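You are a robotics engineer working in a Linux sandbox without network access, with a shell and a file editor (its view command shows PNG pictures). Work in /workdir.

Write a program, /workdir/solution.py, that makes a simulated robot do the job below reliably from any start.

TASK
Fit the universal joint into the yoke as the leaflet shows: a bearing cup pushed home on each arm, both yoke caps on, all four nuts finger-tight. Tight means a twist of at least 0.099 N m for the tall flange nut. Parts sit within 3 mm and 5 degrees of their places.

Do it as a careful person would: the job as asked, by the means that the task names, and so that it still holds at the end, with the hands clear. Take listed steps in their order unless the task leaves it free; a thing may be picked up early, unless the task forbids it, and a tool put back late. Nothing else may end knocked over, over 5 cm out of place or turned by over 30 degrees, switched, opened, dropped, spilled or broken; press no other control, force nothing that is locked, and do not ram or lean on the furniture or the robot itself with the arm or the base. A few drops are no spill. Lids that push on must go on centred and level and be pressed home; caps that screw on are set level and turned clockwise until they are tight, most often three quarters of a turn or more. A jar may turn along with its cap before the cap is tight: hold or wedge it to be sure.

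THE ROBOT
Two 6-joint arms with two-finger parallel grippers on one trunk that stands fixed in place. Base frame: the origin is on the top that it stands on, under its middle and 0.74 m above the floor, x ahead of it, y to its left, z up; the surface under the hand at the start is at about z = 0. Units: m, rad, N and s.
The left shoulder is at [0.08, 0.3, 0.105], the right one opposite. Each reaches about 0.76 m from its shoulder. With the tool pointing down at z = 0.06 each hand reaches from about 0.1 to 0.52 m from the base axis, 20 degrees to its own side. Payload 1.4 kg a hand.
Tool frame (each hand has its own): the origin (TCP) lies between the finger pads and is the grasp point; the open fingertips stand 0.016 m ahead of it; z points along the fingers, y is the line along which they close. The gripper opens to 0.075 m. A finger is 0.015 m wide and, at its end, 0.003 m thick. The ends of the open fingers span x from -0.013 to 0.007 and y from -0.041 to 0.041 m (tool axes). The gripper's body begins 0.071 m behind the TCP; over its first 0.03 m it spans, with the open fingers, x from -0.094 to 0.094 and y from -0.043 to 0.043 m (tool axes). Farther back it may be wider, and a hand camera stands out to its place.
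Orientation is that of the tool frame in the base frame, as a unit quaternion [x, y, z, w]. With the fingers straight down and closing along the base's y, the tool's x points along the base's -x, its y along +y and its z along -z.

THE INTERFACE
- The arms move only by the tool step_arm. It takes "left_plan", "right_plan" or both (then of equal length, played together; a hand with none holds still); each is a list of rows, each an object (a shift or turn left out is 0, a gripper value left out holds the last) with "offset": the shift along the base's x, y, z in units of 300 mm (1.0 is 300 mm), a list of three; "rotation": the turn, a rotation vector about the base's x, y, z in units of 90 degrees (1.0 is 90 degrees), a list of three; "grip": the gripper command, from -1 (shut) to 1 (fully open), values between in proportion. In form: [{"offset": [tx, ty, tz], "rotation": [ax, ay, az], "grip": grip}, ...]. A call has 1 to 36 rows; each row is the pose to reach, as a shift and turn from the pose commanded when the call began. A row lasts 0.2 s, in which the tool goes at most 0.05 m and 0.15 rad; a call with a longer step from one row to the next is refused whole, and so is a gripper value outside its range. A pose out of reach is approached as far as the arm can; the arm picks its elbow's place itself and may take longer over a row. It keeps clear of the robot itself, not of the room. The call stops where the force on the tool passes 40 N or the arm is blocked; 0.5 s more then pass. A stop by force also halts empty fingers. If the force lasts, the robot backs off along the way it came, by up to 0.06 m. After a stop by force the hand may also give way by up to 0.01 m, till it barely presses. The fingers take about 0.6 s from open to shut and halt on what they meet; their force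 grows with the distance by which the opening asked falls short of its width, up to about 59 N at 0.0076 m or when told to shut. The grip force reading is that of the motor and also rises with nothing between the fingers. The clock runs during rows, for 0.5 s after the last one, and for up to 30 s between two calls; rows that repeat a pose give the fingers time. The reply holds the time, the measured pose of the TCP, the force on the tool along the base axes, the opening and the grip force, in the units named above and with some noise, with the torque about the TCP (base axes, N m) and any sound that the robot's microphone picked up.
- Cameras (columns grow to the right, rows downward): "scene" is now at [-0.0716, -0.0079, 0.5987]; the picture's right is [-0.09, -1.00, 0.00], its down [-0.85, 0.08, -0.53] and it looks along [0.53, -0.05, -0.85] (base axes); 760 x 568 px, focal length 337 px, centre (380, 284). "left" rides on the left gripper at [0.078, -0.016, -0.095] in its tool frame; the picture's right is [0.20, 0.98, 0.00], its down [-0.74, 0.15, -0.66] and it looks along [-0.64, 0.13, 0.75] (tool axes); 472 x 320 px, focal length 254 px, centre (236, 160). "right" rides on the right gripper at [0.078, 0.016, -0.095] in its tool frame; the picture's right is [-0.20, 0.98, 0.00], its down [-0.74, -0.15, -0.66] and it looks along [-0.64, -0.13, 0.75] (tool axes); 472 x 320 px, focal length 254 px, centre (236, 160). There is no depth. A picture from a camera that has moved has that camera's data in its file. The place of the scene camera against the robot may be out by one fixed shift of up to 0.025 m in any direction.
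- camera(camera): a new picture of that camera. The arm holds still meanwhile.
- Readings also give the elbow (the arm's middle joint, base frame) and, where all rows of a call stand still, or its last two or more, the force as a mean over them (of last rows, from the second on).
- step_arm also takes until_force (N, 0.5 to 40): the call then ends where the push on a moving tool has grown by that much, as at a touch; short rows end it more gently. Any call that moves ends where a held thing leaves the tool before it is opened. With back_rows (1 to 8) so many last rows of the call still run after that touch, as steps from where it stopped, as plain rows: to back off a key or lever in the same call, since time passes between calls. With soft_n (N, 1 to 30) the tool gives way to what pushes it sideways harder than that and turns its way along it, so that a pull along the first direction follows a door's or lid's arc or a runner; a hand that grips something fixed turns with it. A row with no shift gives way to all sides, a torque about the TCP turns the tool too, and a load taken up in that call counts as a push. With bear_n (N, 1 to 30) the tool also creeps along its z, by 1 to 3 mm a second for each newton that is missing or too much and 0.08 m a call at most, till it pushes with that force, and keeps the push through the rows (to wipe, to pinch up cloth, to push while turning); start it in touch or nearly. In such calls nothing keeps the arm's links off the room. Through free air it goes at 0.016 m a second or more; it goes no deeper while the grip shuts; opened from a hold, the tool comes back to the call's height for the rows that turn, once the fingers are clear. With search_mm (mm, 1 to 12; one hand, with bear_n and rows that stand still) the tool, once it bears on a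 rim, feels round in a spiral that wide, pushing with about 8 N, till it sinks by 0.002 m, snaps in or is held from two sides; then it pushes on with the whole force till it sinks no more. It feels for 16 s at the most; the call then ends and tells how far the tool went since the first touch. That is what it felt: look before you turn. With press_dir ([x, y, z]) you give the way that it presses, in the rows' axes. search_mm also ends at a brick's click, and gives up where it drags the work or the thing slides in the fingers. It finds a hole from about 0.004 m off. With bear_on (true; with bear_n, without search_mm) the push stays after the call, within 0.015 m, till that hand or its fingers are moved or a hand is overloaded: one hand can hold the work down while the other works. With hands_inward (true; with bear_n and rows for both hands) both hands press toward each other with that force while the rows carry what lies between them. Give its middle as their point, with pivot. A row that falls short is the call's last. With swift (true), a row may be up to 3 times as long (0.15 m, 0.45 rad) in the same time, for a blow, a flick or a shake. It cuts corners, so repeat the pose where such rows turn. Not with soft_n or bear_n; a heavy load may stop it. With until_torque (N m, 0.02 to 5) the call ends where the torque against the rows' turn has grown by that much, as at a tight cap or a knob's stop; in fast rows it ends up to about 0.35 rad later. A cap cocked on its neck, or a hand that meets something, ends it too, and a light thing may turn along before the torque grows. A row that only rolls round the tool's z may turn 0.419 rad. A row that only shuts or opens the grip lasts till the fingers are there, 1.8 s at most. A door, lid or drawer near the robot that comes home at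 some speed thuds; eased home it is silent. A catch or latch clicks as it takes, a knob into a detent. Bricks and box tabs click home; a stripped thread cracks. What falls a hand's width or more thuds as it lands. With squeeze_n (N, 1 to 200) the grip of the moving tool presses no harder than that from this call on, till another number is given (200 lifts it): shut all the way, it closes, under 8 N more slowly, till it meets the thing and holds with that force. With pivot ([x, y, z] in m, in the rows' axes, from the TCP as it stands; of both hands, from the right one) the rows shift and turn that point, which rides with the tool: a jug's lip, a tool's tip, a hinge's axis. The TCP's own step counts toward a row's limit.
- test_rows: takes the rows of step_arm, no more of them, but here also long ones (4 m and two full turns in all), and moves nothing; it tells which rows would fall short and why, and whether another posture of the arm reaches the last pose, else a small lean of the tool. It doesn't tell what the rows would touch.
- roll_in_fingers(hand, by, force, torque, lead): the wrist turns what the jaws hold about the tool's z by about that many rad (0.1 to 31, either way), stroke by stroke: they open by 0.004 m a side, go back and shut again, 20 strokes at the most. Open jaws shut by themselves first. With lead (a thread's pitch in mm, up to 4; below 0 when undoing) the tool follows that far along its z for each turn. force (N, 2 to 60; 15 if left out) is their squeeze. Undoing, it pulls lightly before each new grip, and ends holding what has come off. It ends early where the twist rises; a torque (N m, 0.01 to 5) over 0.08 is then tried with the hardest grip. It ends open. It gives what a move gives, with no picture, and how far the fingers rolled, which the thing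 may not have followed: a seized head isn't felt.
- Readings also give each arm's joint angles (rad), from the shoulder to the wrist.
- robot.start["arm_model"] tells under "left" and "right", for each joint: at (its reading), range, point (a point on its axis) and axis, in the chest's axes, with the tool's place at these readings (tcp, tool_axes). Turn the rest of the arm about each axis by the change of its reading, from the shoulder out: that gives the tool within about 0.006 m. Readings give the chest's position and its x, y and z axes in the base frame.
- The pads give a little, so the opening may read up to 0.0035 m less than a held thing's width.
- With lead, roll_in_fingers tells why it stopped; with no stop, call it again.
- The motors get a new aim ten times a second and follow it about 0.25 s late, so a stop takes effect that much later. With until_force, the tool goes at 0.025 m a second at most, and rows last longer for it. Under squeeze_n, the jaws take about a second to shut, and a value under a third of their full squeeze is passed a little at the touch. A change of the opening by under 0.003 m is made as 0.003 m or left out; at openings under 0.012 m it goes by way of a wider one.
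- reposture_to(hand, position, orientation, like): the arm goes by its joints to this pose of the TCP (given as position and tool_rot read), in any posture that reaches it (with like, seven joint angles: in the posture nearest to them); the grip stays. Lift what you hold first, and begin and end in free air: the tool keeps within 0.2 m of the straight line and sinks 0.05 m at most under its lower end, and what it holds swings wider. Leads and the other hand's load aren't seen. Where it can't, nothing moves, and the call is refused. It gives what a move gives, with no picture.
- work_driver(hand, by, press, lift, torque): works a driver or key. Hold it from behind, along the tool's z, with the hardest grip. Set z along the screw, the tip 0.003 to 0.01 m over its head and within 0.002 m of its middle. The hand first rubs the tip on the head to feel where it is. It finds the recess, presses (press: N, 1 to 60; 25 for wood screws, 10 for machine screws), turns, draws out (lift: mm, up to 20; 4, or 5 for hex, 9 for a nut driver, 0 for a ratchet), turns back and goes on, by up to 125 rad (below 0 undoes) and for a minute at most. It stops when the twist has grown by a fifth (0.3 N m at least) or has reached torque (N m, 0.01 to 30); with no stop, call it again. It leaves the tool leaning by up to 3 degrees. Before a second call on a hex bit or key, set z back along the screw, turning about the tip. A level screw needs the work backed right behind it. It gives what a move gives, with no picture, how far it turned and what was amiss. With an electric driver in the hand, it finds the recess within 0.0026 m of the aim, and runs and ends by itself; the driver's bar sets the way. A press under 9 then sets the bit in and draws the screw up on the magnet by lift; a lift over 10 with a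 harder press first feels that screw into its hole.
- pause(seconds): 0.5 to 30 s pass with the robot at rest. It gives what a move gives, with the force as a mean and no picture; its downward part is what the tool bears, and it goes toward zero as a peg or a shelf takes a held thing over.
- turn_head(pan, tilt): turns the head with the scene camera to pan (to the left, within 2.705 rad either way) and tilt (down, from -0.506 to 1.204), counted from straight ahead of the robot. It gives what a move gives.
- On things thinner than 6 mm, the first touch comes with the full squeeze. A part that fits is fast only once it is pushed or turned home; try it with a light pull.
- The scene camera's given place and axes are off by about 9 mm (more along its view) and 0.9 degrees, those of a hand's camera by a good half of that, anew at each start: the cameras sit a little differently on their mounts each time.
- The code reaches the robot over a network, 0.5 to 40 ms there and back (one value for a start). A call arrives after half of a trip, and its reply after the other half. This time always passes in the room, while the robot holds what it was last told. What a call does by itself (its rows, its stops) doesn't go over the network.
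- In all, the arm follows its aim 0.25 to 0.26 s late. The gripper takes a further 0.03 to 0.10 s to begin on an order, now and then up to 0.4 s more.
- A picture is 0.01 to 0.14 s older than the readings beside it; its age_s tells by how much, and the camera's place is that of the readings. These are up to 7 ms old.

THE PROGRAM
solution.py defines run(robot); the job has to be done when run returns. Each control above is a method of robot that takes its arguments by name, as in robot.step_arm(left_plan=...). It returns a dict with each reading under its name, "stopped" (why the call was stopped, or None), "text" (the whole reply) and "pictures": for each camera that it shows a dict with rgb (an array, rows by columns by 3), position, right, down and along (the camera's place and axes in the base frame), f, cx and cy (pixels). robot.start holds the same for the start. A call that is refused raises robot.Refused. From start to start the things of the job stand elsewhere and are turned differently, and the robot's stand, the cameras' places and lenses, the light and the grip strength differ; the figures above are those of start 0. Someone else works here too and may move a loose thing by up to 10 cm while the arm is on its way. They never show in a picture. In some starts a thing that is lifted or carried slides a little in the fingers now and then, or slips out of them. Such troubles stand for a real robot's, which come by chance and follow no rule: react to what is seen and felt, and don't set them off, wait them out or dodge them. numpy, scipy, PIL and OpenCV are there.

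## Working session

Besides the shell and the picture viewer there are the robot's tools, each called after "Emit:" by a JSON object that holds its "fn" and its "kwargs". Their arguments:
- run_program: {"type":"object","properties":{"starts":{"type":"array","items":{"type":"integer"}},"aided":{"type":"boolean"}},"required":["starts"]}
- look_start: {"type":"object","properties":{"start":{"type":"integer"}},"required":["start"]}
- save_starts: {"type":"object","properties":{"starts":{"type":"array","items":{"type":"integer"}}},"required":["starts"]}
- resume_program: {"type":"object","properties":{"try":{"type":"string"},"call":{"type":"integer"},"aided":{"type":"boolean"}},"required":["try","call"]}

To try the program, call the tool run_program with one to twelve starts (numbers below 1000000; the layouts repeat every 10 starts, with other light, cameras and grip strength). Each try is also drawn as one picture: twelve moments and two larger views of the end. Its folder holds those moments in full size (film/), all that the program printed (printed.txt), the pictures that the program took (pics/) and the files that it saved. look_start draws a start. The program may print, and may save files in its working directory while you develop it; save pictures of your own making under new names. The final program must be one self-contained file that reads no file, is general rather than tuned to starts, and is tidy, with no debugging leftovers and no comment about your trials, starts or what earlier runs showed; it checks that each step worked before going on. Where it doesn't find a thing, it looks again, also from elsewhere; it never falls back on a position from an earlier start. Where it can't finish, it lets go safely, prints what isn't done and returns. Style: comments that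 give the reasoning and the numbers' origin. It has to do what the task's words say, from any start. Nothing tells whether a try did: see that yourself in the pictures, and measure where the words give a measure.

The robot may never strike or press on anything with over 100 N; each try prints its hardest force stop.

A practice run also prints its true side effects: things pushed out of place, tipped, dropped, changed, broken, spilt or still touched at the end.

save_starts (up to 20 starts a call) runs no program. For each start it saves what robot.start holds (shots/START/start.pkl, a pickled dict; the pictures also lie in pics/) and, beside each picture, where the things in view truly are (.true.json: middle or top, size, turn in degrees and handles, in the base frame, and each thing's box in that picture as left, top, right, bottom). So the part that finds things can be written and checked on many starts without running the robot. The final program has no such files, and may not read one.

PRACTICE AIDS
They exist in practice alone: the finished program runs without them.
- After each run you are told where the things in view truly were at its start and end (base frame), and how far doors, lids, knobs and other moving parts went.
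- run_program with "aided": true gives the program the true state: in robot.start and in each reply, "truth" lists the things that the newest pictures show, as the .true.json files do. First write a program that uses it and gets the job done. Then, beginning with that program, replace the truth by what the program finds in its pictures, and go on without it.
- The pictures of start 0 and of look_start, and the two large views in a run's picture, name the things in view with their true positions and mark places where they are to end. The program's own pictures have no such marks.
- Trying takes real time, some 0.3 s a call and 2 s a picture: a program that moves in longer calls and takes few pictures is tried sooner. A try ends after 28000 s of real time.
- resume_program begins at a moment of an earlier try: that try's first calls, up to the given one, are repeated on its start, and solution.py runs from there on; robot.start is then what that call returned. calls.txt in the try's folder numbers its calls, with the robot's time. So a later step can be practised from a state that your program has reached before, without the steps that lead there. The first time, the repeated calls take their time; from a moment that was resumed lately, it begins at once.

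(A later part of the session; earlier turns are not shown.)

```bash
cd /workdir && wc -l src/*.py && cat tools/x.sh && cat src/geo.py src/parts.py
```

```text
   304 src/arm.py
   274 src/bench.py
   133 src/dbg.py
    28 src/draw.py
   190 src/geo.py
   385 src/job.py
   113 src/kinds.py
   183 src/parts.py
   286 src/plan.py
   192 src/scout.py
   239 src/vision.py
  2327 total
#!/bin/bash
# x.sh [until] [checkpoint] -> development build ; x.sh final -> clean build
cd /workdir; M="src/geo.py src/parts.py src/vision.py src/kinds.py src/arm.py src/bench.py src/plan.py src/scout.py src/job.py"
if [ "$1" = final ]; then tools/mk.sh $M; exit; fi
echo -e "\nUNTIL=${1:-99};RESUME='${2:+/workdir/$2}'" > v/cfg.py
tools/mk.sh $M src/draw.py v/cfg.py src/dbg.py $3
import copy
import itertools
import math

import cv2
import numpy as np
from scipy import ndimage
from scipy.optimize import least_squares
from scipy.sparse.csgraph import dijkstra
from scipy.spatial import ConvexHull
from scipy.spatial.transform import Rotation

MM = 0.001
DEG = math.pi / 180
EX, EY, EZ = np.eye(3)


# ---------------------------------------------------------------- poses (4 x 4)

def turn(vector):
    return Rotation.from_rotvec(np.array(vector, float)).as_matrix()


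def turn_vector(matrix):
    return Rotation.from_matrix(matrix).as_rotvec()


def pose(place=(0, 0, 0), axes=None):
    T = np.eye(4)
    T[:3, 3] = place
    if axes is not None:
        T[:3, :3] = axes
    return T


def spin(vector):
    return pose(axes=turn(vector))


def lying_at(place, yaw):
    return pose(place, turn(yaw * EZ))


def inverse(T):
    return pose(-T[:3, :3].T @ T[:3, 3], T[:3, :3].T)


def carry(T, points):
    return np.asarray(points, float) @ T[:3, :3].T + T[:3, 3]


def carry_each(poses, points):
    return np.asarray(points, float) @ poses[..., :3, :3].swapaxes(-1, -2) + poses[..., None, :3, 3]


def gap(A, B):
    """Shift and turn (six numbers, outer axes) that take pose A to pose B."""
    return np.r_[B[:3, 3] - A[:3, 3], turn_vector(B[:3, :3] @ A[:3, :3].T)]


def nudged(T, step):
    """The pose whose gap from T is step."""
    return pose(T[:3, 3] + step[:3], turn(step[3:]) @ T[:3, :3])


def size(vector):
    return float(np.linalg.norm(vector))


def unit(vectors):
    vectors = np.asarray(vectors, float)
    return vectors / (np.linalg.norm(vectors, axis=-1, keepdims=True) + 1e-12)


def wrap(angle, period=2 * math.pi):
    return (angle + period / 2) % period - period / 2


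def heading(vector):
    return math.atan2(vector[1], vector[0])


def circle(centre, axis, radius, count, arc=(0, 360)):
    """Points round an axis. Round a level axis the arc from 0 to 180 degrees is the lower half."""
    u = unit(np.cross(axis, EZ if abs(unit(axis)[2]) < 0.9 else EY))
    angles = (arc[0] + (np.arange(count)[:, None] + 0.5) / count * (arc[1] - arc[0])) * DEG
    return np.add(centre, radius * (np.cos(angles) * u + np.sin(angles) * np.cross(unit(axis), u)))


def grid(*axes):
    return np.array(list(itertools.product(*axes)), float)


def segment_distance(points, a, b):
    along = np.clip(((points - a) * (b - a)).sum(-1, keepdims=True) / (((b - a) ** 2).sum(-1, keepdims=True) + 1e-12), 0, 1)
    return np.linalg.norm(points - a - along * (b - a), axis=-1)


def belief(shift_mm, turn_deg, axes=np.eye(3)):
    """How firmly a pose is known (inverse covariance), from its spreads along and about the axes."""
    spreads = np.r_[np.ones(3) * shift_mm * MM, np.ones(3) * turn_deg * DEG]
    both = np.kron(np.eye(2), axes)
    return both @ np.diag(spreads ** -2.0) @ both.T


# ---------------------------------------------------------------- shapes

class Shape:
    """A part as a camera sees it: edges to look for, convex pieces that hide things. Given in mm."""

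    def __init__(self):
        self.points, self.tangents = np.zeros((0, 3)), np.zeros((0, 3))
        self.weights, self.radii = np.zeros(0), np.zeros(0)
        self.pieces = []        # the corners and the face planes of each
        self.planes, self.first_plane, self.corners = np.zeros((0, 4)), [], np.zeros((0, 3))
        self.reach = 0.0
        self.spots, self.spot_colours = np.zeros((0, 3)), []

    def _edge(self, points, tangents, weight, radius=0.0):
        count = len(points)
        self.points = np.vstack([self.points, np.asarray(points) * MM])
        self.tangents = np.vstack([self.tangents, np.broadcast_to(unit(tangents), (count, 3))])
        self.weights = np.r_[self.weights, np.full(count, weight)]
        self.radii = np.r_[self.radii, np.full(count, radius * MM)]

    def line(self, a, b, count, weight=1.0, radius=0.0):
        a, b = np.array(a, float), np.array(b, float)
        self._edge(a + np.outer((np.arange(count) + 0.7) / (count + 0.4), b - a), b - a, weight, radius)

    def ring(self, centre, axis, radius, count, weight=1.0, arc=(0, 360)):
        points = circle(centre, axis, radius, count, arc)
        self._edge(points, np.cross(axis, points - centre), weight)

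    def flanks(self, a, b, radius, count, weight=1.0):
        """The two outlines of a cylinder; they move round it with the eye."""
        for side in (1, -1):
            self.line(a, b, count, weight, side * radius)

    def paint(self, colour, spots):
        """Points of the surface that have a telling colour."""
        self.spots = np.vstack([self.spots, np.array(spots, float) * MM])
        self.spot_colours += [colour] * len(spots)

    def solid(self, corners):
        corners = np.array(corners, float) * MM
        planes = np.unique(ConvexHull(corners).equations.round(7), axis=0)
        self.pieces.append((corners, planes))
        self.first_plane.append(len(self.planes))
        self.planes, self.corners = np.vstack([self.planes, planes]), np.vstack([self.corners, corners])
        self.reach = np.linalg.norm(self.corners, axis=1).max()

    def block(self, xs, ys, zs):
        self.solid(grid(xs, ys, zs))

    def rod(self, a, b, radius, end_radius=None, sides=12):
        axis = np.subtract(b, a)
        self.solid(np.vstack([circle(a, axis, radius, sides), circle(b, axis, end_radius or radius, sides)]))

    def outline(self, eye):
        """Edge points as seen from the eye (in the part's frame)."""
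        to_eye = eye - self.points
        to_eye -= self.tangents * (to_eye * self.tangents).sum(1, keepdims=True)
        sine = np.clip(np.abs(self.radii) / (np.linalg.norm(to_eye, axis=1) + 1e-9), 0, 1)[:, None]
        to_eye, radii = unit(to_eye), self.radii[:, None]
        return self.points + radii * np.sqrt(1 - sine ** 2) * np.cross(self.tangents, to_eye) + np.abs(radii) * sine * to_eye

    def hides(self, eye, points, margin):
        """Which points are behind or in a piece, grown by the margin, as seen from the eye."""
        if not len(points):
            return np.zeros(0, bool)
        depth = (points @ self.planes[:, :3].T + self.planes[:, 3] - margin).astype(np.float32)
        slope = ((eye - points) @ self.planes[:, :3].T).astype(np.float32)
        with np.errstate(divide="ignore", invalid="ignore"):
            crossing = -depth / slope
        enter = np.maximum.reduceat(np.where(slope < 0, crossing, 0), self.first_plane, axis=1)
        leave = np.minimum.reduceat(np.where(slope >= 0, crossing, 1), self.first_plane, axis=1)
        return (np.maximum(enter, 0) < np.minimum(leave, 1)).any(1)

    def distance(self, points):
        """A lower bound of each point's distance from the part, below 0 inside it."""
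        points = np.ascontiguousarray(points.T, np.float32)
        nearest = np.full(points.shape[1], np.inf, np.float32)
        for corners, planes in self.pieces:
            low, high = (limit.astype(np.float32)[:, None] for limit in (corners.min(0), corners.max(0)))
            distance = np.sqrt((np.maximum(np.maximum(low - points, points - high), 0) ** 2).sum(0))
            close = np.flatnonzero(distance <= np.maximum(nearest, 0))       # only there do the faces matter
            faces = (planes[:, :3].astype(np.float32) @ points[:, close] + planes[:, 3:].astype(np.float32)).max(0)
            distance[close] = np.where(distance[close] > 0, np.maximum(distance[close], faces), faces)
            nearest = np.minimum(nearest, distance)
        return nearest


# The measures below (mm) are those of the kit and of the gripper, taken from close pictures.
# The yoke's frame: origin on the bench under its middle, x from saddle to saddle, z up.
AXIS_HEIGHT = 66        # top of the saddles, and the height of the seated spider's arms
STUD_X, STUD_Y, STUD_TOP = 33, 23, 97
PLATE_TOP, BOARD_TOP = 10, 8
ARM_END = 38.5          # half the spider's span
CUP_HALF, CUP_RADIUS, CUP_SEAL = 8.5, 13.5, 3.2
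CAP_HEIGHT, NUT_HEIGHT = 19, 13


def yoke_shape():
    s, top = Shape(), AXIS_HEIGHT
    s.block((-70, 70), (-52, 52), (0, PLATE_TOP))
    s.rod((0, 0, PLATE_TOP), (0, 0, 32), 24)
    s.block((-40.5, 40.5), (-32.5, 32.5), (32, 42))
    s.rod((0, 0, top - 15.7), (0, 0, top - 12.5), 22.6, sides=24)
    s.ring((0, 0, top - 12.5), EZ, 22.6, 48)
    s.ring((0, 0, top - 15.7), EZ, 22.6, 48)
    s.paint("yellow", np.vstack([circle((0, 0, top - 12.5), EZ, r, 12) for r in (8, 18)]))
    s.paint("blue", np.vstack([grid((-64, -48, 48, 64), (-20, 0, 20), [PLATE_TOP]),
                               grid((-36, -12, 12, 36), (-45, 45), [PLATE_TOP])]))
    for a in (1, -1):
        s.line((-69.7, a * 51.8, 8.6), (69.7, a * 51.8, 8.6), 24)
        s.line((a * 69.7, -51.8, 8.6), (a * 69.7, 51.8, 8.6), 18)
        s.line((-40, a * 32.7, 34), (40, a * 32.7, 34), 14, 0.4)
        s.line((a * 40.7, -32, 34), (a * 40.7, 32, 34), 12, 0.4)
        s.block((a * 25, a * 41), (-32.8, 32.8), (42, top - 14))
        for x in (25, 41):
            s.ring((a * x, 0, top), EX, 14, 14, arc=(10, 170))
        for b in (1, -1):
            foot, head = (a * STUD_X, b * STUD_Y, top), (a * STUD_X, b * STUD_Y, STUD_TOP - 1)
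            s.rod(foot, head, 4)
            s.flanks(foot, head, 4, 10)
            s.ring(foot, EZ, 4, 10)
            s.ring(head + EZ, EZ, 3, 10)
            s.paint("bright", np.linspace(foot, head, 5)[1:])
            pin = np.array([a * 14.55, b * 14.55, top - 12.5])
            s.rod(pin, pin + 9 * EZ, 2.6, sides=8)
            s.flanks(pin, pin + 5 * EZ, 2.6, 2, 0.5)
            s.rod((a * 56, b * 38, PLATE_TOP), (a * 56, b * 38, 15), 7.5, sides=8)
            s.ring((a * 56, b * 38, 11), EZ, 8.3, 14, 0.5)
            s.paint("bright", [(a * 56, b * 38, 15)])
            s.block((a * 25, a * 41), (b * 14, b * 32.8), (42, top))
            s.solid([(a * x, b * y, top - z) for x in (25, 41) for y, z in ((3, 14), (14, 14), (14, 4))])
            s.paint("brown", grid((a * 27, a * 39), (b * 16.5, b * 30), [top]))
            for x in (25, 41):
                s.line((a * x, b * 14, top), (a * x, b * 32.8, top), 6)
                s.line((a * x, b * 32.8, 42), (a * x, b * 32.8, top), 7)
            for y in (14, 32.8):
                s.line((a * 25, b * y, top), (a * 41, b * y, top), 5)
    return s


def spider_shape():
    s = Shape()
    s.rod(-9.5 * EZ, 9.5 * EZ, 17, sides=16)
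    for face in (EZ, -EZ):
        s.rod(9.5 * face, 12 * face, 17, 14.5, sides=16)
        s.ring(12 * face, EZ, 14.5, 28, 0.5)
        s.ring(9.5 * face, EZ, 17, 28)
        s.paint("dull", np.vstack([circle(12 * face, EZ, r, 8) for r in (5, 11)]))
    for arm in (EX, -EX, EY, -EY):
        s.rod(12 * arm, 24 * arm, 10)
        s.rod(24 * arm, (ARM_END - 1.6) * arm, 8)
        s.flanks(16 * arm, 24 * arm, 10, 3)
        s.flanks(24 * arm, (ARM_END - 1.6) * arm, 8, 5)
        s.ring(24 * arm, arm, 10, 16, 0.5)
        s.ring(24 * arm, arm, 8, 16)
        s.ring((ARM_END - 1.6) * arm, arm, 8, 14, 0.5)
        s.ring(ARM_END * arm, arm, 6.6, 14)
        s.paint("dull", circle(21 * arm, arm, 10, 8))
        s.paint("bright", np.vstack([circle(x * arm, arm, 8, 10) for x in (27, 33)]))
    return s


def cup_shape():
    """The mouth, with its black seal and its red inside, faces +x."""
    s, end, chamfer, seal = Shape(), CUP_HALF * EX, (1 - CUP_HALF) * EX, (CUP_HALF - CUP_SEAL) * EX
    s.rod(-end, chamfer, 12.75, CUP_RADIUS, sides=20)
    s.rod(chamfer, seal, CUP_RADIUS, sides=20)
    s.rod(seal, end, 13, sides=20)
    s.flanks(chamfer, seal, CUP_RADIUS, 7)
    for centre, radius in ((-end, 12.75), (chamfer, CUP_RADIUS), (seal, CUP_RADIUS), (end, 13)):
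        s.ring(centre, EX, radius, 36)
    s.paint("dark", np.vstack([circle((seal + end) / 2, EX, 13, 24), circle(end, EX, 11, 12)]))
    s.paint("red", circle(end, EX, 4.5, 10))
    s.paint("bright", np.vstack([circle(x * EX, EX, CUP_RADIUS, 12) for x in (-5, 2)]))
    return s


def cap_shape():
    """The origin lies in the middle of the block; the arch opens to -z."""
    s, h = Shape(), CAP_HEIGHT / 2
    s.block((-33, 33), (-8, 8), (14 - h, h))
    s.paint("dull", np.vstack([grid(np.linspace(-30, 30, 11), (-5, 5), [h]), grid((-29, -18, 18, 29), (-5, 5), [-h]),
                               grid((-29, -18, 18, 29), (-8, 8), (-5, 5))]))
    for a in (1, -1):
        s.block((a * 14, a * 33), (-8, 8), (-h, h))
        s.solid([(a * x, y, z - h) for y in (-8, 8) for x, z in ((3, 14), (14, 14), (14, 4))])
        s.line((-33, a * 7.9, h), (33, a * 7.9, h), 24)
        s.ring((0, a * 7.9, -h), EY, 14, 16, arc=(190, 350))
        for z in (-h, h):
            s.line((a * 33, -8, z), (a * 33, 8, z), 6)
            s.ring((a * STUD_Y, 0, z), EZ, 4.35, 16)
        for b in (1, -1):
            s.line((a * 33, b * 7.9, -h), (a * 33, b * 7.9, h), 6)
            s.line((a * 14, b * 7.9, -h), (a * 33, b * 7.9, -h), 6)
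    return s


def nut_shape():
    """The origin lies at half height; the flange is at -z and two flats face along y."""
    s, h = Shape(), NUT_HEIGHT / 2
    corners = [7.45 * np.array([math.cos(k * 60 * DEG), math.sin(k * 60 * DEG), 0]) for k in range(7)]
    s.rod(-h * EZ, (1 - h) * EZ, 8.2)
    s.solid([corner + z * EZ for corner in corners for z in (1 - h, h)])
    s.ring(h * EZ, EZ, 4, 20)
    s.ring(-h * EZ, EZ, 4, 20)
    s.ring((0.7 - h) * EZ, EZ, 8.2, 28)
    for a, b in zip(corners, corners[1:]):
        s.line(a + h * EZ, b + h * EZ, 4)
        s.line(a + (2 - h) * EZ, a + h * EZ, 4, 0.5)
        s.paint("grey", [(a + b) / 2 + z * EZ for z in (-1, 3)])
    for z in (-h, h):
        s.paint("grey", circle(z * EZ, EZ, 5.4, 12))
        s.paint("dull", circle(z * EZ, EZ, 1.8, 8))
    return s


# A finger's sections from the tip back: z, front x, back x, inner face's y, outer face's y.
FINGER_SECTIONS = ((14.8, 5.9, -4.8, 0.1, 2.8), (4.8, 6.1, -14.3, 0.1, 4.6), (-5.2, 6, -23, 0.4, 6.3),
                   (-18.2, 6.5, -34.7, 1.2, 9.4), (-33.2, 6.5, -48.4, 2.2, 16), (-49.2, 6.4, -62.6, 3.1, 22.6))


def finger_shape(side):
    """One finger in the tool's frame, as it stands when the gripper is shut."""
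    s = Shape()
    sections = [np.array([(front, side * inner, z), (front, side * outer, z), (back, side * inner, z),
                          (back, side * (0.4 * inner + 0.6 * outer), z)])
                for z, front, back, inner, outer in FINGER_SECTIONS]
    s.line(sections[0][0], sections[0][1], 2, 2)
    s.line(sections[0][0], sections[0][2], 4)
    for a, b in zip(sections, sections[1:]):
        s.solid(np.vstack([a, b]))
        s.line(a[1], b[1], 7)
        s.line(a[2], b[2], 7)
        s.paint("dull", [(a + b).mean(0) / 2 * [0, 1, 1] + 6.6 * EX])
    s.block((-94, 7), (side * 3, side * 25), (-72, -49))
    return s


def finger_skin():
    """Points on the finger at +y, close enough together that no stud fits between them.

    It is taken as a plain wedge, a little fuller than it looks.
    """
    points = []
    for z in (16, 12, 7, 1, -5, -11, -17, -24, -32, -40, -48):
        back, outer = np.interp(z, (-48, 12.5, 16), (-62, -7, -7)), np.interp(z, (-48, 16), (22, 2.6))
        points += list(np.linspace((7, outer, z), (back, outer, z), 2 + int((7 - back) / 7)))
        points += [(7, 0, z), (back, 0, z)]
    return np.array(points) * MM


def cradle_shape():
    """The rails that a cup lies between on the parts board, in the cup's frame; as wide as the open fingers."""
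    s = Shape()
    s.block((-13, 13), (-23, 23), (-22, -6.5))
    return s


def leaflet_shape():
    """The leaflet on its stand, as a wedge. It faces -y; the origin is under its middle."""
    s = Shape()
    s.solid([(x, y, z) for x in (-210, 210) for y, z in ((-96, 0), (40, 265), (60, 265), (96, 0))])
    return s


CRADLE, LEAFLET, FINGER_SKIN = cradle_shape(), leaflet_shape(), finger_skin()
YOKE, SPIDER, CUP, CAP, NUT = yoke_shape(), spider_shape(), cup_shape(), cap_shape(), nut_shape()
FINGERS = {side: finger_shape(side) for side in (1, -1)}
```

```bash
cd /workdir && cat src/vision.py
```

```text
# ---------------------------------------------------------------- pictures

# Tints as (log red/blue, log green/the other two), counted from the bench's green: that takes
# out each camera's colour cast, and being ratios they do not change in a shadow.
TINTS = {"green": (0, 0), "wood": (0.52, -0.13), "yellow": (1.53, 0.32), "blue": (-0.45, -0.13),
         "brown": (0.45, -0.23), "red": (1.45, -0.55), "grey": (0.12, -0.18)}
BALL = unit(np.delete(grid(*[(-1, 0, 1)] * 3), 13, axis=0))     # 26 points of a unit ball


class Match:
    """A shape's pose in a picture, the share of its edges that were found, and how firm the pose is."""

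    def __init__(self, place, share, count, firmness):
        self.place, self.share, self.count, self.firmness = place, share, count, firmness


class Picture:
    def __init__(self, shot, bench_tint=None):
        self.smooth = cv2.GaussianBlur(shot["rgb"].astype(np.float32), (0, 0), 0.6)
        self.f, self.centre = shot["f"], np.array([shot["cx"], shot["cy"]]) - 0.5
        self.extent = np.array(self.smooth.shape[1::-1])
        u, _, v = np.linalg.svd(np.array([shot["right"], shot["down"], shot["along"]]).T)
        self.told = pose(shot["position"], u @ v)
        self.camera = self.told
        self.in_front = []      # (shape, pose in the camera's frame) of the camera's own fingers
        logs = np.log(self.smooth + 4)
        tint = np.dstack([logs[..., 0] - logs[..., 2], logs[..., 1] - (logs[..., 0] + logs[..., 2]) / 2])
        self.light = self.smooth.mean(2)
        bench = (tint[..., 1] > 0.13) & (np.abs(tint[..., 0] + 0.05) < 0.3) & (self.light > 40)
        if bench.mean() > 0.1:
            bench_tint = (np.median(tint[bench], axis=0), float(np.median(self.light[bench])))
        self.bench_tint = bench_tint or (np.array([-0.05, 0.19]), 90.0)
        self.tint = (tint - self.bench_tint[0]).astype(np.float32)
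        self.light /= self.bench_tint[1]
        self._maps = {}

    def seen_from(self, camera):
        """The same picture, with nothing known to be in front, as if taken from another pose."""
        other = copy.copy(self)
        other.camera, other.in_front = camera, []
        return other

    def project(self, points):
        q = carry(inverse(self.camera), points)
        return q[..., :2] / np.maximum(q[..., 2:], 0.005) * self.f + self.centre

    def rays(self, pixels):
        flat = (np.asarray(pixels, float) - self.centre) / self.f
        return np.concatenate([flat, np.ones_like(flat[..., :1])], -1) @ self.camera[:3, :3].T

    def on_level(self, pixels, height):
        """Where the rays through these pixels meet a level plane."""
        rays = self.rays(pixels)
        return self.camera[:3, 3] + rays * (height - self.camera[2, 3]) / np.minimum(rays[..., 2:], -0.02)

    def inside(self, pixels, border=3):
        return ((pixels > border) & (pixels < self.extent - 1 - border)).all(-1)

    def visible(self, points, others=()):
        """Which points are in the picture and behind neither the fingers nor the other things."""
        seen = self.inside(self.project(points)) & (carry(inverse(self.camera), points)[:, 2] > 0.02)
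        for shape, place in self.fingers() + list(others):
            back, index = inverse(place), np.flatnonzero(seen)
            seen[index] = ~shape.hides(carry(back, self.camera[:3, 3]), carry(back, points[index]), 0.6 * MM)
        return seen

    def cover(self, solids=(), berth=0.0, balls=()):
        """Which pixels are covered by these (shape, pose), grown by the berth, or by these (centre, radius)."""
        mask, back = np.zeros(self.light.shape, np.uint8), inverse(self.camera)
        hulls = [carry(place, corners)[:, None] + berth * BALL for shape, place in solids for corners, _ in shape.pieces]
        for hull in hulls + [centre + radius * BALL for centre, radius in balls]:
            hull = hull.reshape(-1, 3)
            if carry(back, hull)[:, 2].max() > 0.02:
                cv2.fillConvexPoly(mask, cv2.convexHull(self.project(hull).round().astype(np.int32)), 1)
        return mask > 0

    def fingers(self):
        return [(shape, self.camera @ T) for shape, T in self.in_front]

    def trace(self, shape, place, others=()):
        """The visible edge points of a shape: weights, places, pixels and normals in the picture."""
        eye = carry(inverse(place), self.camera[:3, 3])
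        local = shape.outline(eye)
        index = np.flatnonzero(~shape.hides(eye, local, -0.3 * MM))
        index = index[self.visible(carry(place, local[index]), others)]
        points = carry(place, local[index])
        pixels = self.project(points)
        along = self.project(points + 1e-4 * shape.tangents[index] @ place[:3, :3].T) - pixels
        # Edges that fall on one line of the picture are to count once. Points lie about 2.5 mm apart.
        flat = (pixels * size(eye) / self.f / (2 * MM)).astype(np.float32)
        crowd = np.exp(-(flat[:, :1] - flat[:, 0]) ** 2 - (flat[:, 1:] - flat[:, 1]) ** 2).sum(1)
        return shape.weights[index] / np.maximum(crowd / 1.5, 1), points, pixels, unit(along[:, ::-1] * [1, -1])

    def nearest_edges(self, pixels, normals, reach):
        """For each point: how far along its normal a colour step lies (pixels), and how clear it is."""
        steps = np.arange(-reach - 1, reach + 1.01, 0.5)
        line = pixels[:, None] + steps[:, None] * normals[:, None]
        side = normals[:, None, ::-1] * [1, -1]
        colours = sum(cv2.remap(self.smooth, (line + k * side).astype(np.float32), None, cv2.INTER_CUBIC,
                                borderMode=cv2.BORDER_REPLICATE) for k in (-1, 0, 1)) / 3
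        slope = np.linalg.norm(colours[:, 2:] - colours[:, :-2], axis=2)
        middle, steps = slope[:, 1:-1], steps[2:-2]
        clear = middle / (middle + 6 + 0.08 * colours[:, 2:-2].mean(2))
        peak = (middle > slope[:, :-2]) & (middle >= slope[:, 2:])
        merit = peak * clear * np.exp(-0.5 * (steps / (0.6 * reach)) ** 2)
        rows, k = np.arange(len(pixels)), merit.argmax(1)
        a, b, c = slope[rows, k], slope[rows, k + 1], slope[rows, k + 2]
        found = merit[rows, k] > 0
        return found * (steps[k] + 0.25 * (a - c) / np.minimum(a - 2 * b + c, -1e-6)), found * clear[rows, k]

    def fit(self, pieces, start, expected, firmness, others=(), reaches=(4, 3, 2, 2)):
        """Move a rigid group of (shape, pose in the group) till its edges lie on the picture's.

        Beside the edges, the expected pose pulls with the given firmness.
        """
        place, seen, share, count = start, np.zeros((6, 6)), 0.0, 0
        for reach in reaches:
            placed = [(shape, place @ T) for shape, T in pieces]
            traces = [self.trace(*one, placed[:k] + placed[k + 1:] + list(others)) for k, one in enumerate(placed)]
            weights, points, pixels, normals = (np.concatenate(column) for column in zip(*traces))
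            if len(points) < 12:
                return Match(start, 0.0, 0, np.zeros((6, 6)))
            offsets, clear = self.nearest_edges(pixels, normals, reach)
            q = carry(inverse(self.camera), points)
            push = (np.c_[normals, -(normals * q[:, :2]).sum(1) / q[:, 2]] * self.f / q[:, 2:]) @ self.camera[:3, :3].T
            slopes = np.c_[push, np.cross(points - place[:3, 3], push)]
            step, pull = np.zeros(6), firmness @ gap(place, expected)
            for _ in range(5):
                left = offsets - slopes @ step
                trust = weights * clear ** 2 / (1 + (left / (0.2 * reach)) ** 2) / (0.25 * reach) ** 2
                seen = slopes.T @ (slopes * trust[:, None])
                step = np.linalg.solve(seen + firmness, slopes.T @ (trust * offsets) + pull)
            place, count = nudged(place, step), len(points)
            share = float(np.average((np.abs(left) < 0.8) & (clear > 0.2), weights=weights))
        return Match(place, share, count, seen)

    def shows_through(self, shape, place, others):
        """The share of the edges behind a part that show all the same: about 0.8 if it isn't there."""
        back, shown = inverse(place), [0.5] * 4
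        for k, other in enumerate(others):
            _, points, pixels, normals = self.trace(*other, others[:k] + others[k + 1:])
            behind = shape.hides(carry(back, self.camera[:3, 3]), carry(back, points), -MM)
            if behind.any():
                offsets, clear = self.nearest_edges(pixels[behind], normals[behind], 2)
                shown += list((np.abs(offsets) < 1) & (clear > 0.2))
        return float(np.mean(shown))

    def like(self, name, slack=1.0):
        """From 1 to 0: how near each pixel's tint is to a named one."""
        a, b = TINTS[name]
        spread = slack * (0.09 + 0.25 * abs(a)), slack * (0.055 + 0.2 * abs(b))
        return np.exp(-0.5 * (((self.tint[..., 0] - a) / spread[0]) ** 2 + ((self.tint[..., 1] - b) / spread[1]) ** 2))

    def map(self, name):
        """From 1 to below 0: how well each pixel suits a colour, or an edge in one of 8 directions."""
        if name not in self._maps:
            if name in range(8):
                gx, gy = (cv2.Sobel(self.smooth, cv2.CV_32F, *d) / 8 for d in ((1, 0), (0, 1)))
                xx, xy, yy = (gx * gx).sum(2), (gx * gy).sum(2), (gy * gy).sum(2)
                slope, angle = np.sqrt(xx + yy), 0.5 * np.arctan2(2 * xy, xx - yy)
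                clear = slope / (slope + 6 + 0.08 * self.smooth.mean(2))
                for k in range(8):      # 0.27 is the mean of the eighth power of a cosine
                    aligned = clear * (np.cos(angle - k * math.pi / 8) ** 8 - 0.27)
                    self._maps[k] = cv2.GaussianBlur(aligned.astype(np.float32), (0, 0), 0.8)
                return self._maps[name]
            if name == "ground":
                value = np.max([self.like(n) for n in ("green", "wood", "blue")], 0) * np.clip(self.light / 0.3, 0, 1)
            elif name == "dark":
                value = np.clip((0.65 - self.light) / 0.25, 0, 1) * self.like("grey", 2.2)
            elif name == "dull":
                value = np.maximum(np.clip((1.2 - self.light) / 0.35, 0, 1) * self.like("grey", 1.5), self.map("dark") + 0.5)
            elif name == "bright":
                value = np.clip((self.light - 0.7) / 0.5, 0, 1) * self.like("grey", 1.6) * (1 - self.like("green"))
            else:
                value = self.like(name)
            self._maps[name] = (value - 0.5).astype(np.float32)
        return self._maps[name]

    def template(self, pieces, place, others=(), alone=False):
        """What the picture should show of a group: (map, pixel, weight), the weights adding up to 1 or 2.

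        Alone: bench, board or plate should show all round it.
        """
        placed = [(shape, place @ T) for shape, T in pieces]
        edges, colours, rim = [], [], []
        for k, (shape, T) in enumerate(placed):
            rest = placed[:k] + placed[k + 1:] + list(others)
            weights, points, pixels, normals = self.trace(shape, T, rest)
            directions = np.round(np.arctan2(normals[:, 1], normals[:, 0]) / (math.pi / 8)).astype(int) % 8
            edges += zip(directions.tolist(), pixels, weights)
            eye = carry(inverse(T), self.camera[:3, 3])
            spots = carry(T, shape.spots)
            seen = ~shape.hides(eye, shape.spots + 0.3 * MM * unit(eye - shape.spots), -0.2 * MM) & self.visible(spots, rest)
            colours += [(name, pixel, 1.0) for name, pixel, ok in zip(shape.spot_colours, self.project(spots), seen) if ok]
            if alone and len(points):
                beside = np.vstack([pixels[::3] + way * 3 * normals[::3] for way in (1, -1)])
                far = self.camera[:3, 3] + unit(self.rays(beside)) * (size(eye) + 0.05)
                free = ~shape.hides(eye, carry(inverse(T), far), 2 * size(eye) / self.f) & self.visible(far, rest)
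                rim += [("ground", pixel, 1.0) for pixel in beside[free]]
        if len(edges) < 12:
            return []
        return [(name, pixel, share * weight / sum(entry[2] for entry in group))
                for group, share in ((edges, 1.0), (colours, 0.35), (rim, 0.3)) for name, pixel, weight in group]

    def slide(self, template, radius):
        """The best score of a template within so many pixels of where it is, and the shift to there."""
        span = 2 * radius + 1
        scores, padded = np.zeros((span, span), np.float32), {}
        for name, pixel, weight in template:
            if name not in padded:
                padded[name] = np.pad(self.map(name), radius)
            x, y = int(pixel[0] + 0.5), int(pixel[1] + 0.5)
            scores += np.float32(weight) * padded[name][y:y + span, x:x + span]
        y, x = np.unravel_index(scores.argmax(), scores.shape)
        return float(scores[y, x]), np.array([x - radius, y - radius])

    def search(self, pieces, places, radius, others=(), alone=False, level=True):
        """Slide a group about each of the places; (score, pose), best first.

        Level: it keeps its height, else its distance from the camera.
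        """
        results = []
        for place in places:
            template = self.template(pieces, place, others, alone)
            if template:
                score, shift = self.slide(template, radius)
                middle = np.mean([pixel for _, pixel, _ in template], axis=0)
                if level:
                    moved = np.diff(self.on_level([middle, middle + shift], place[2, 3]), axis=0)[0]
                else:
                    moved = np.diff(self.rays([middle, middle + shift]), axis=0)[0] * carry(inverse(self.camera), place[:3, 3])[2]
                results.append((score, pose(moved) @ place))
        return sorted(results, key=lambda result: -result[0])


def single(shape):
    return [(shape, np.eye(4))]
```

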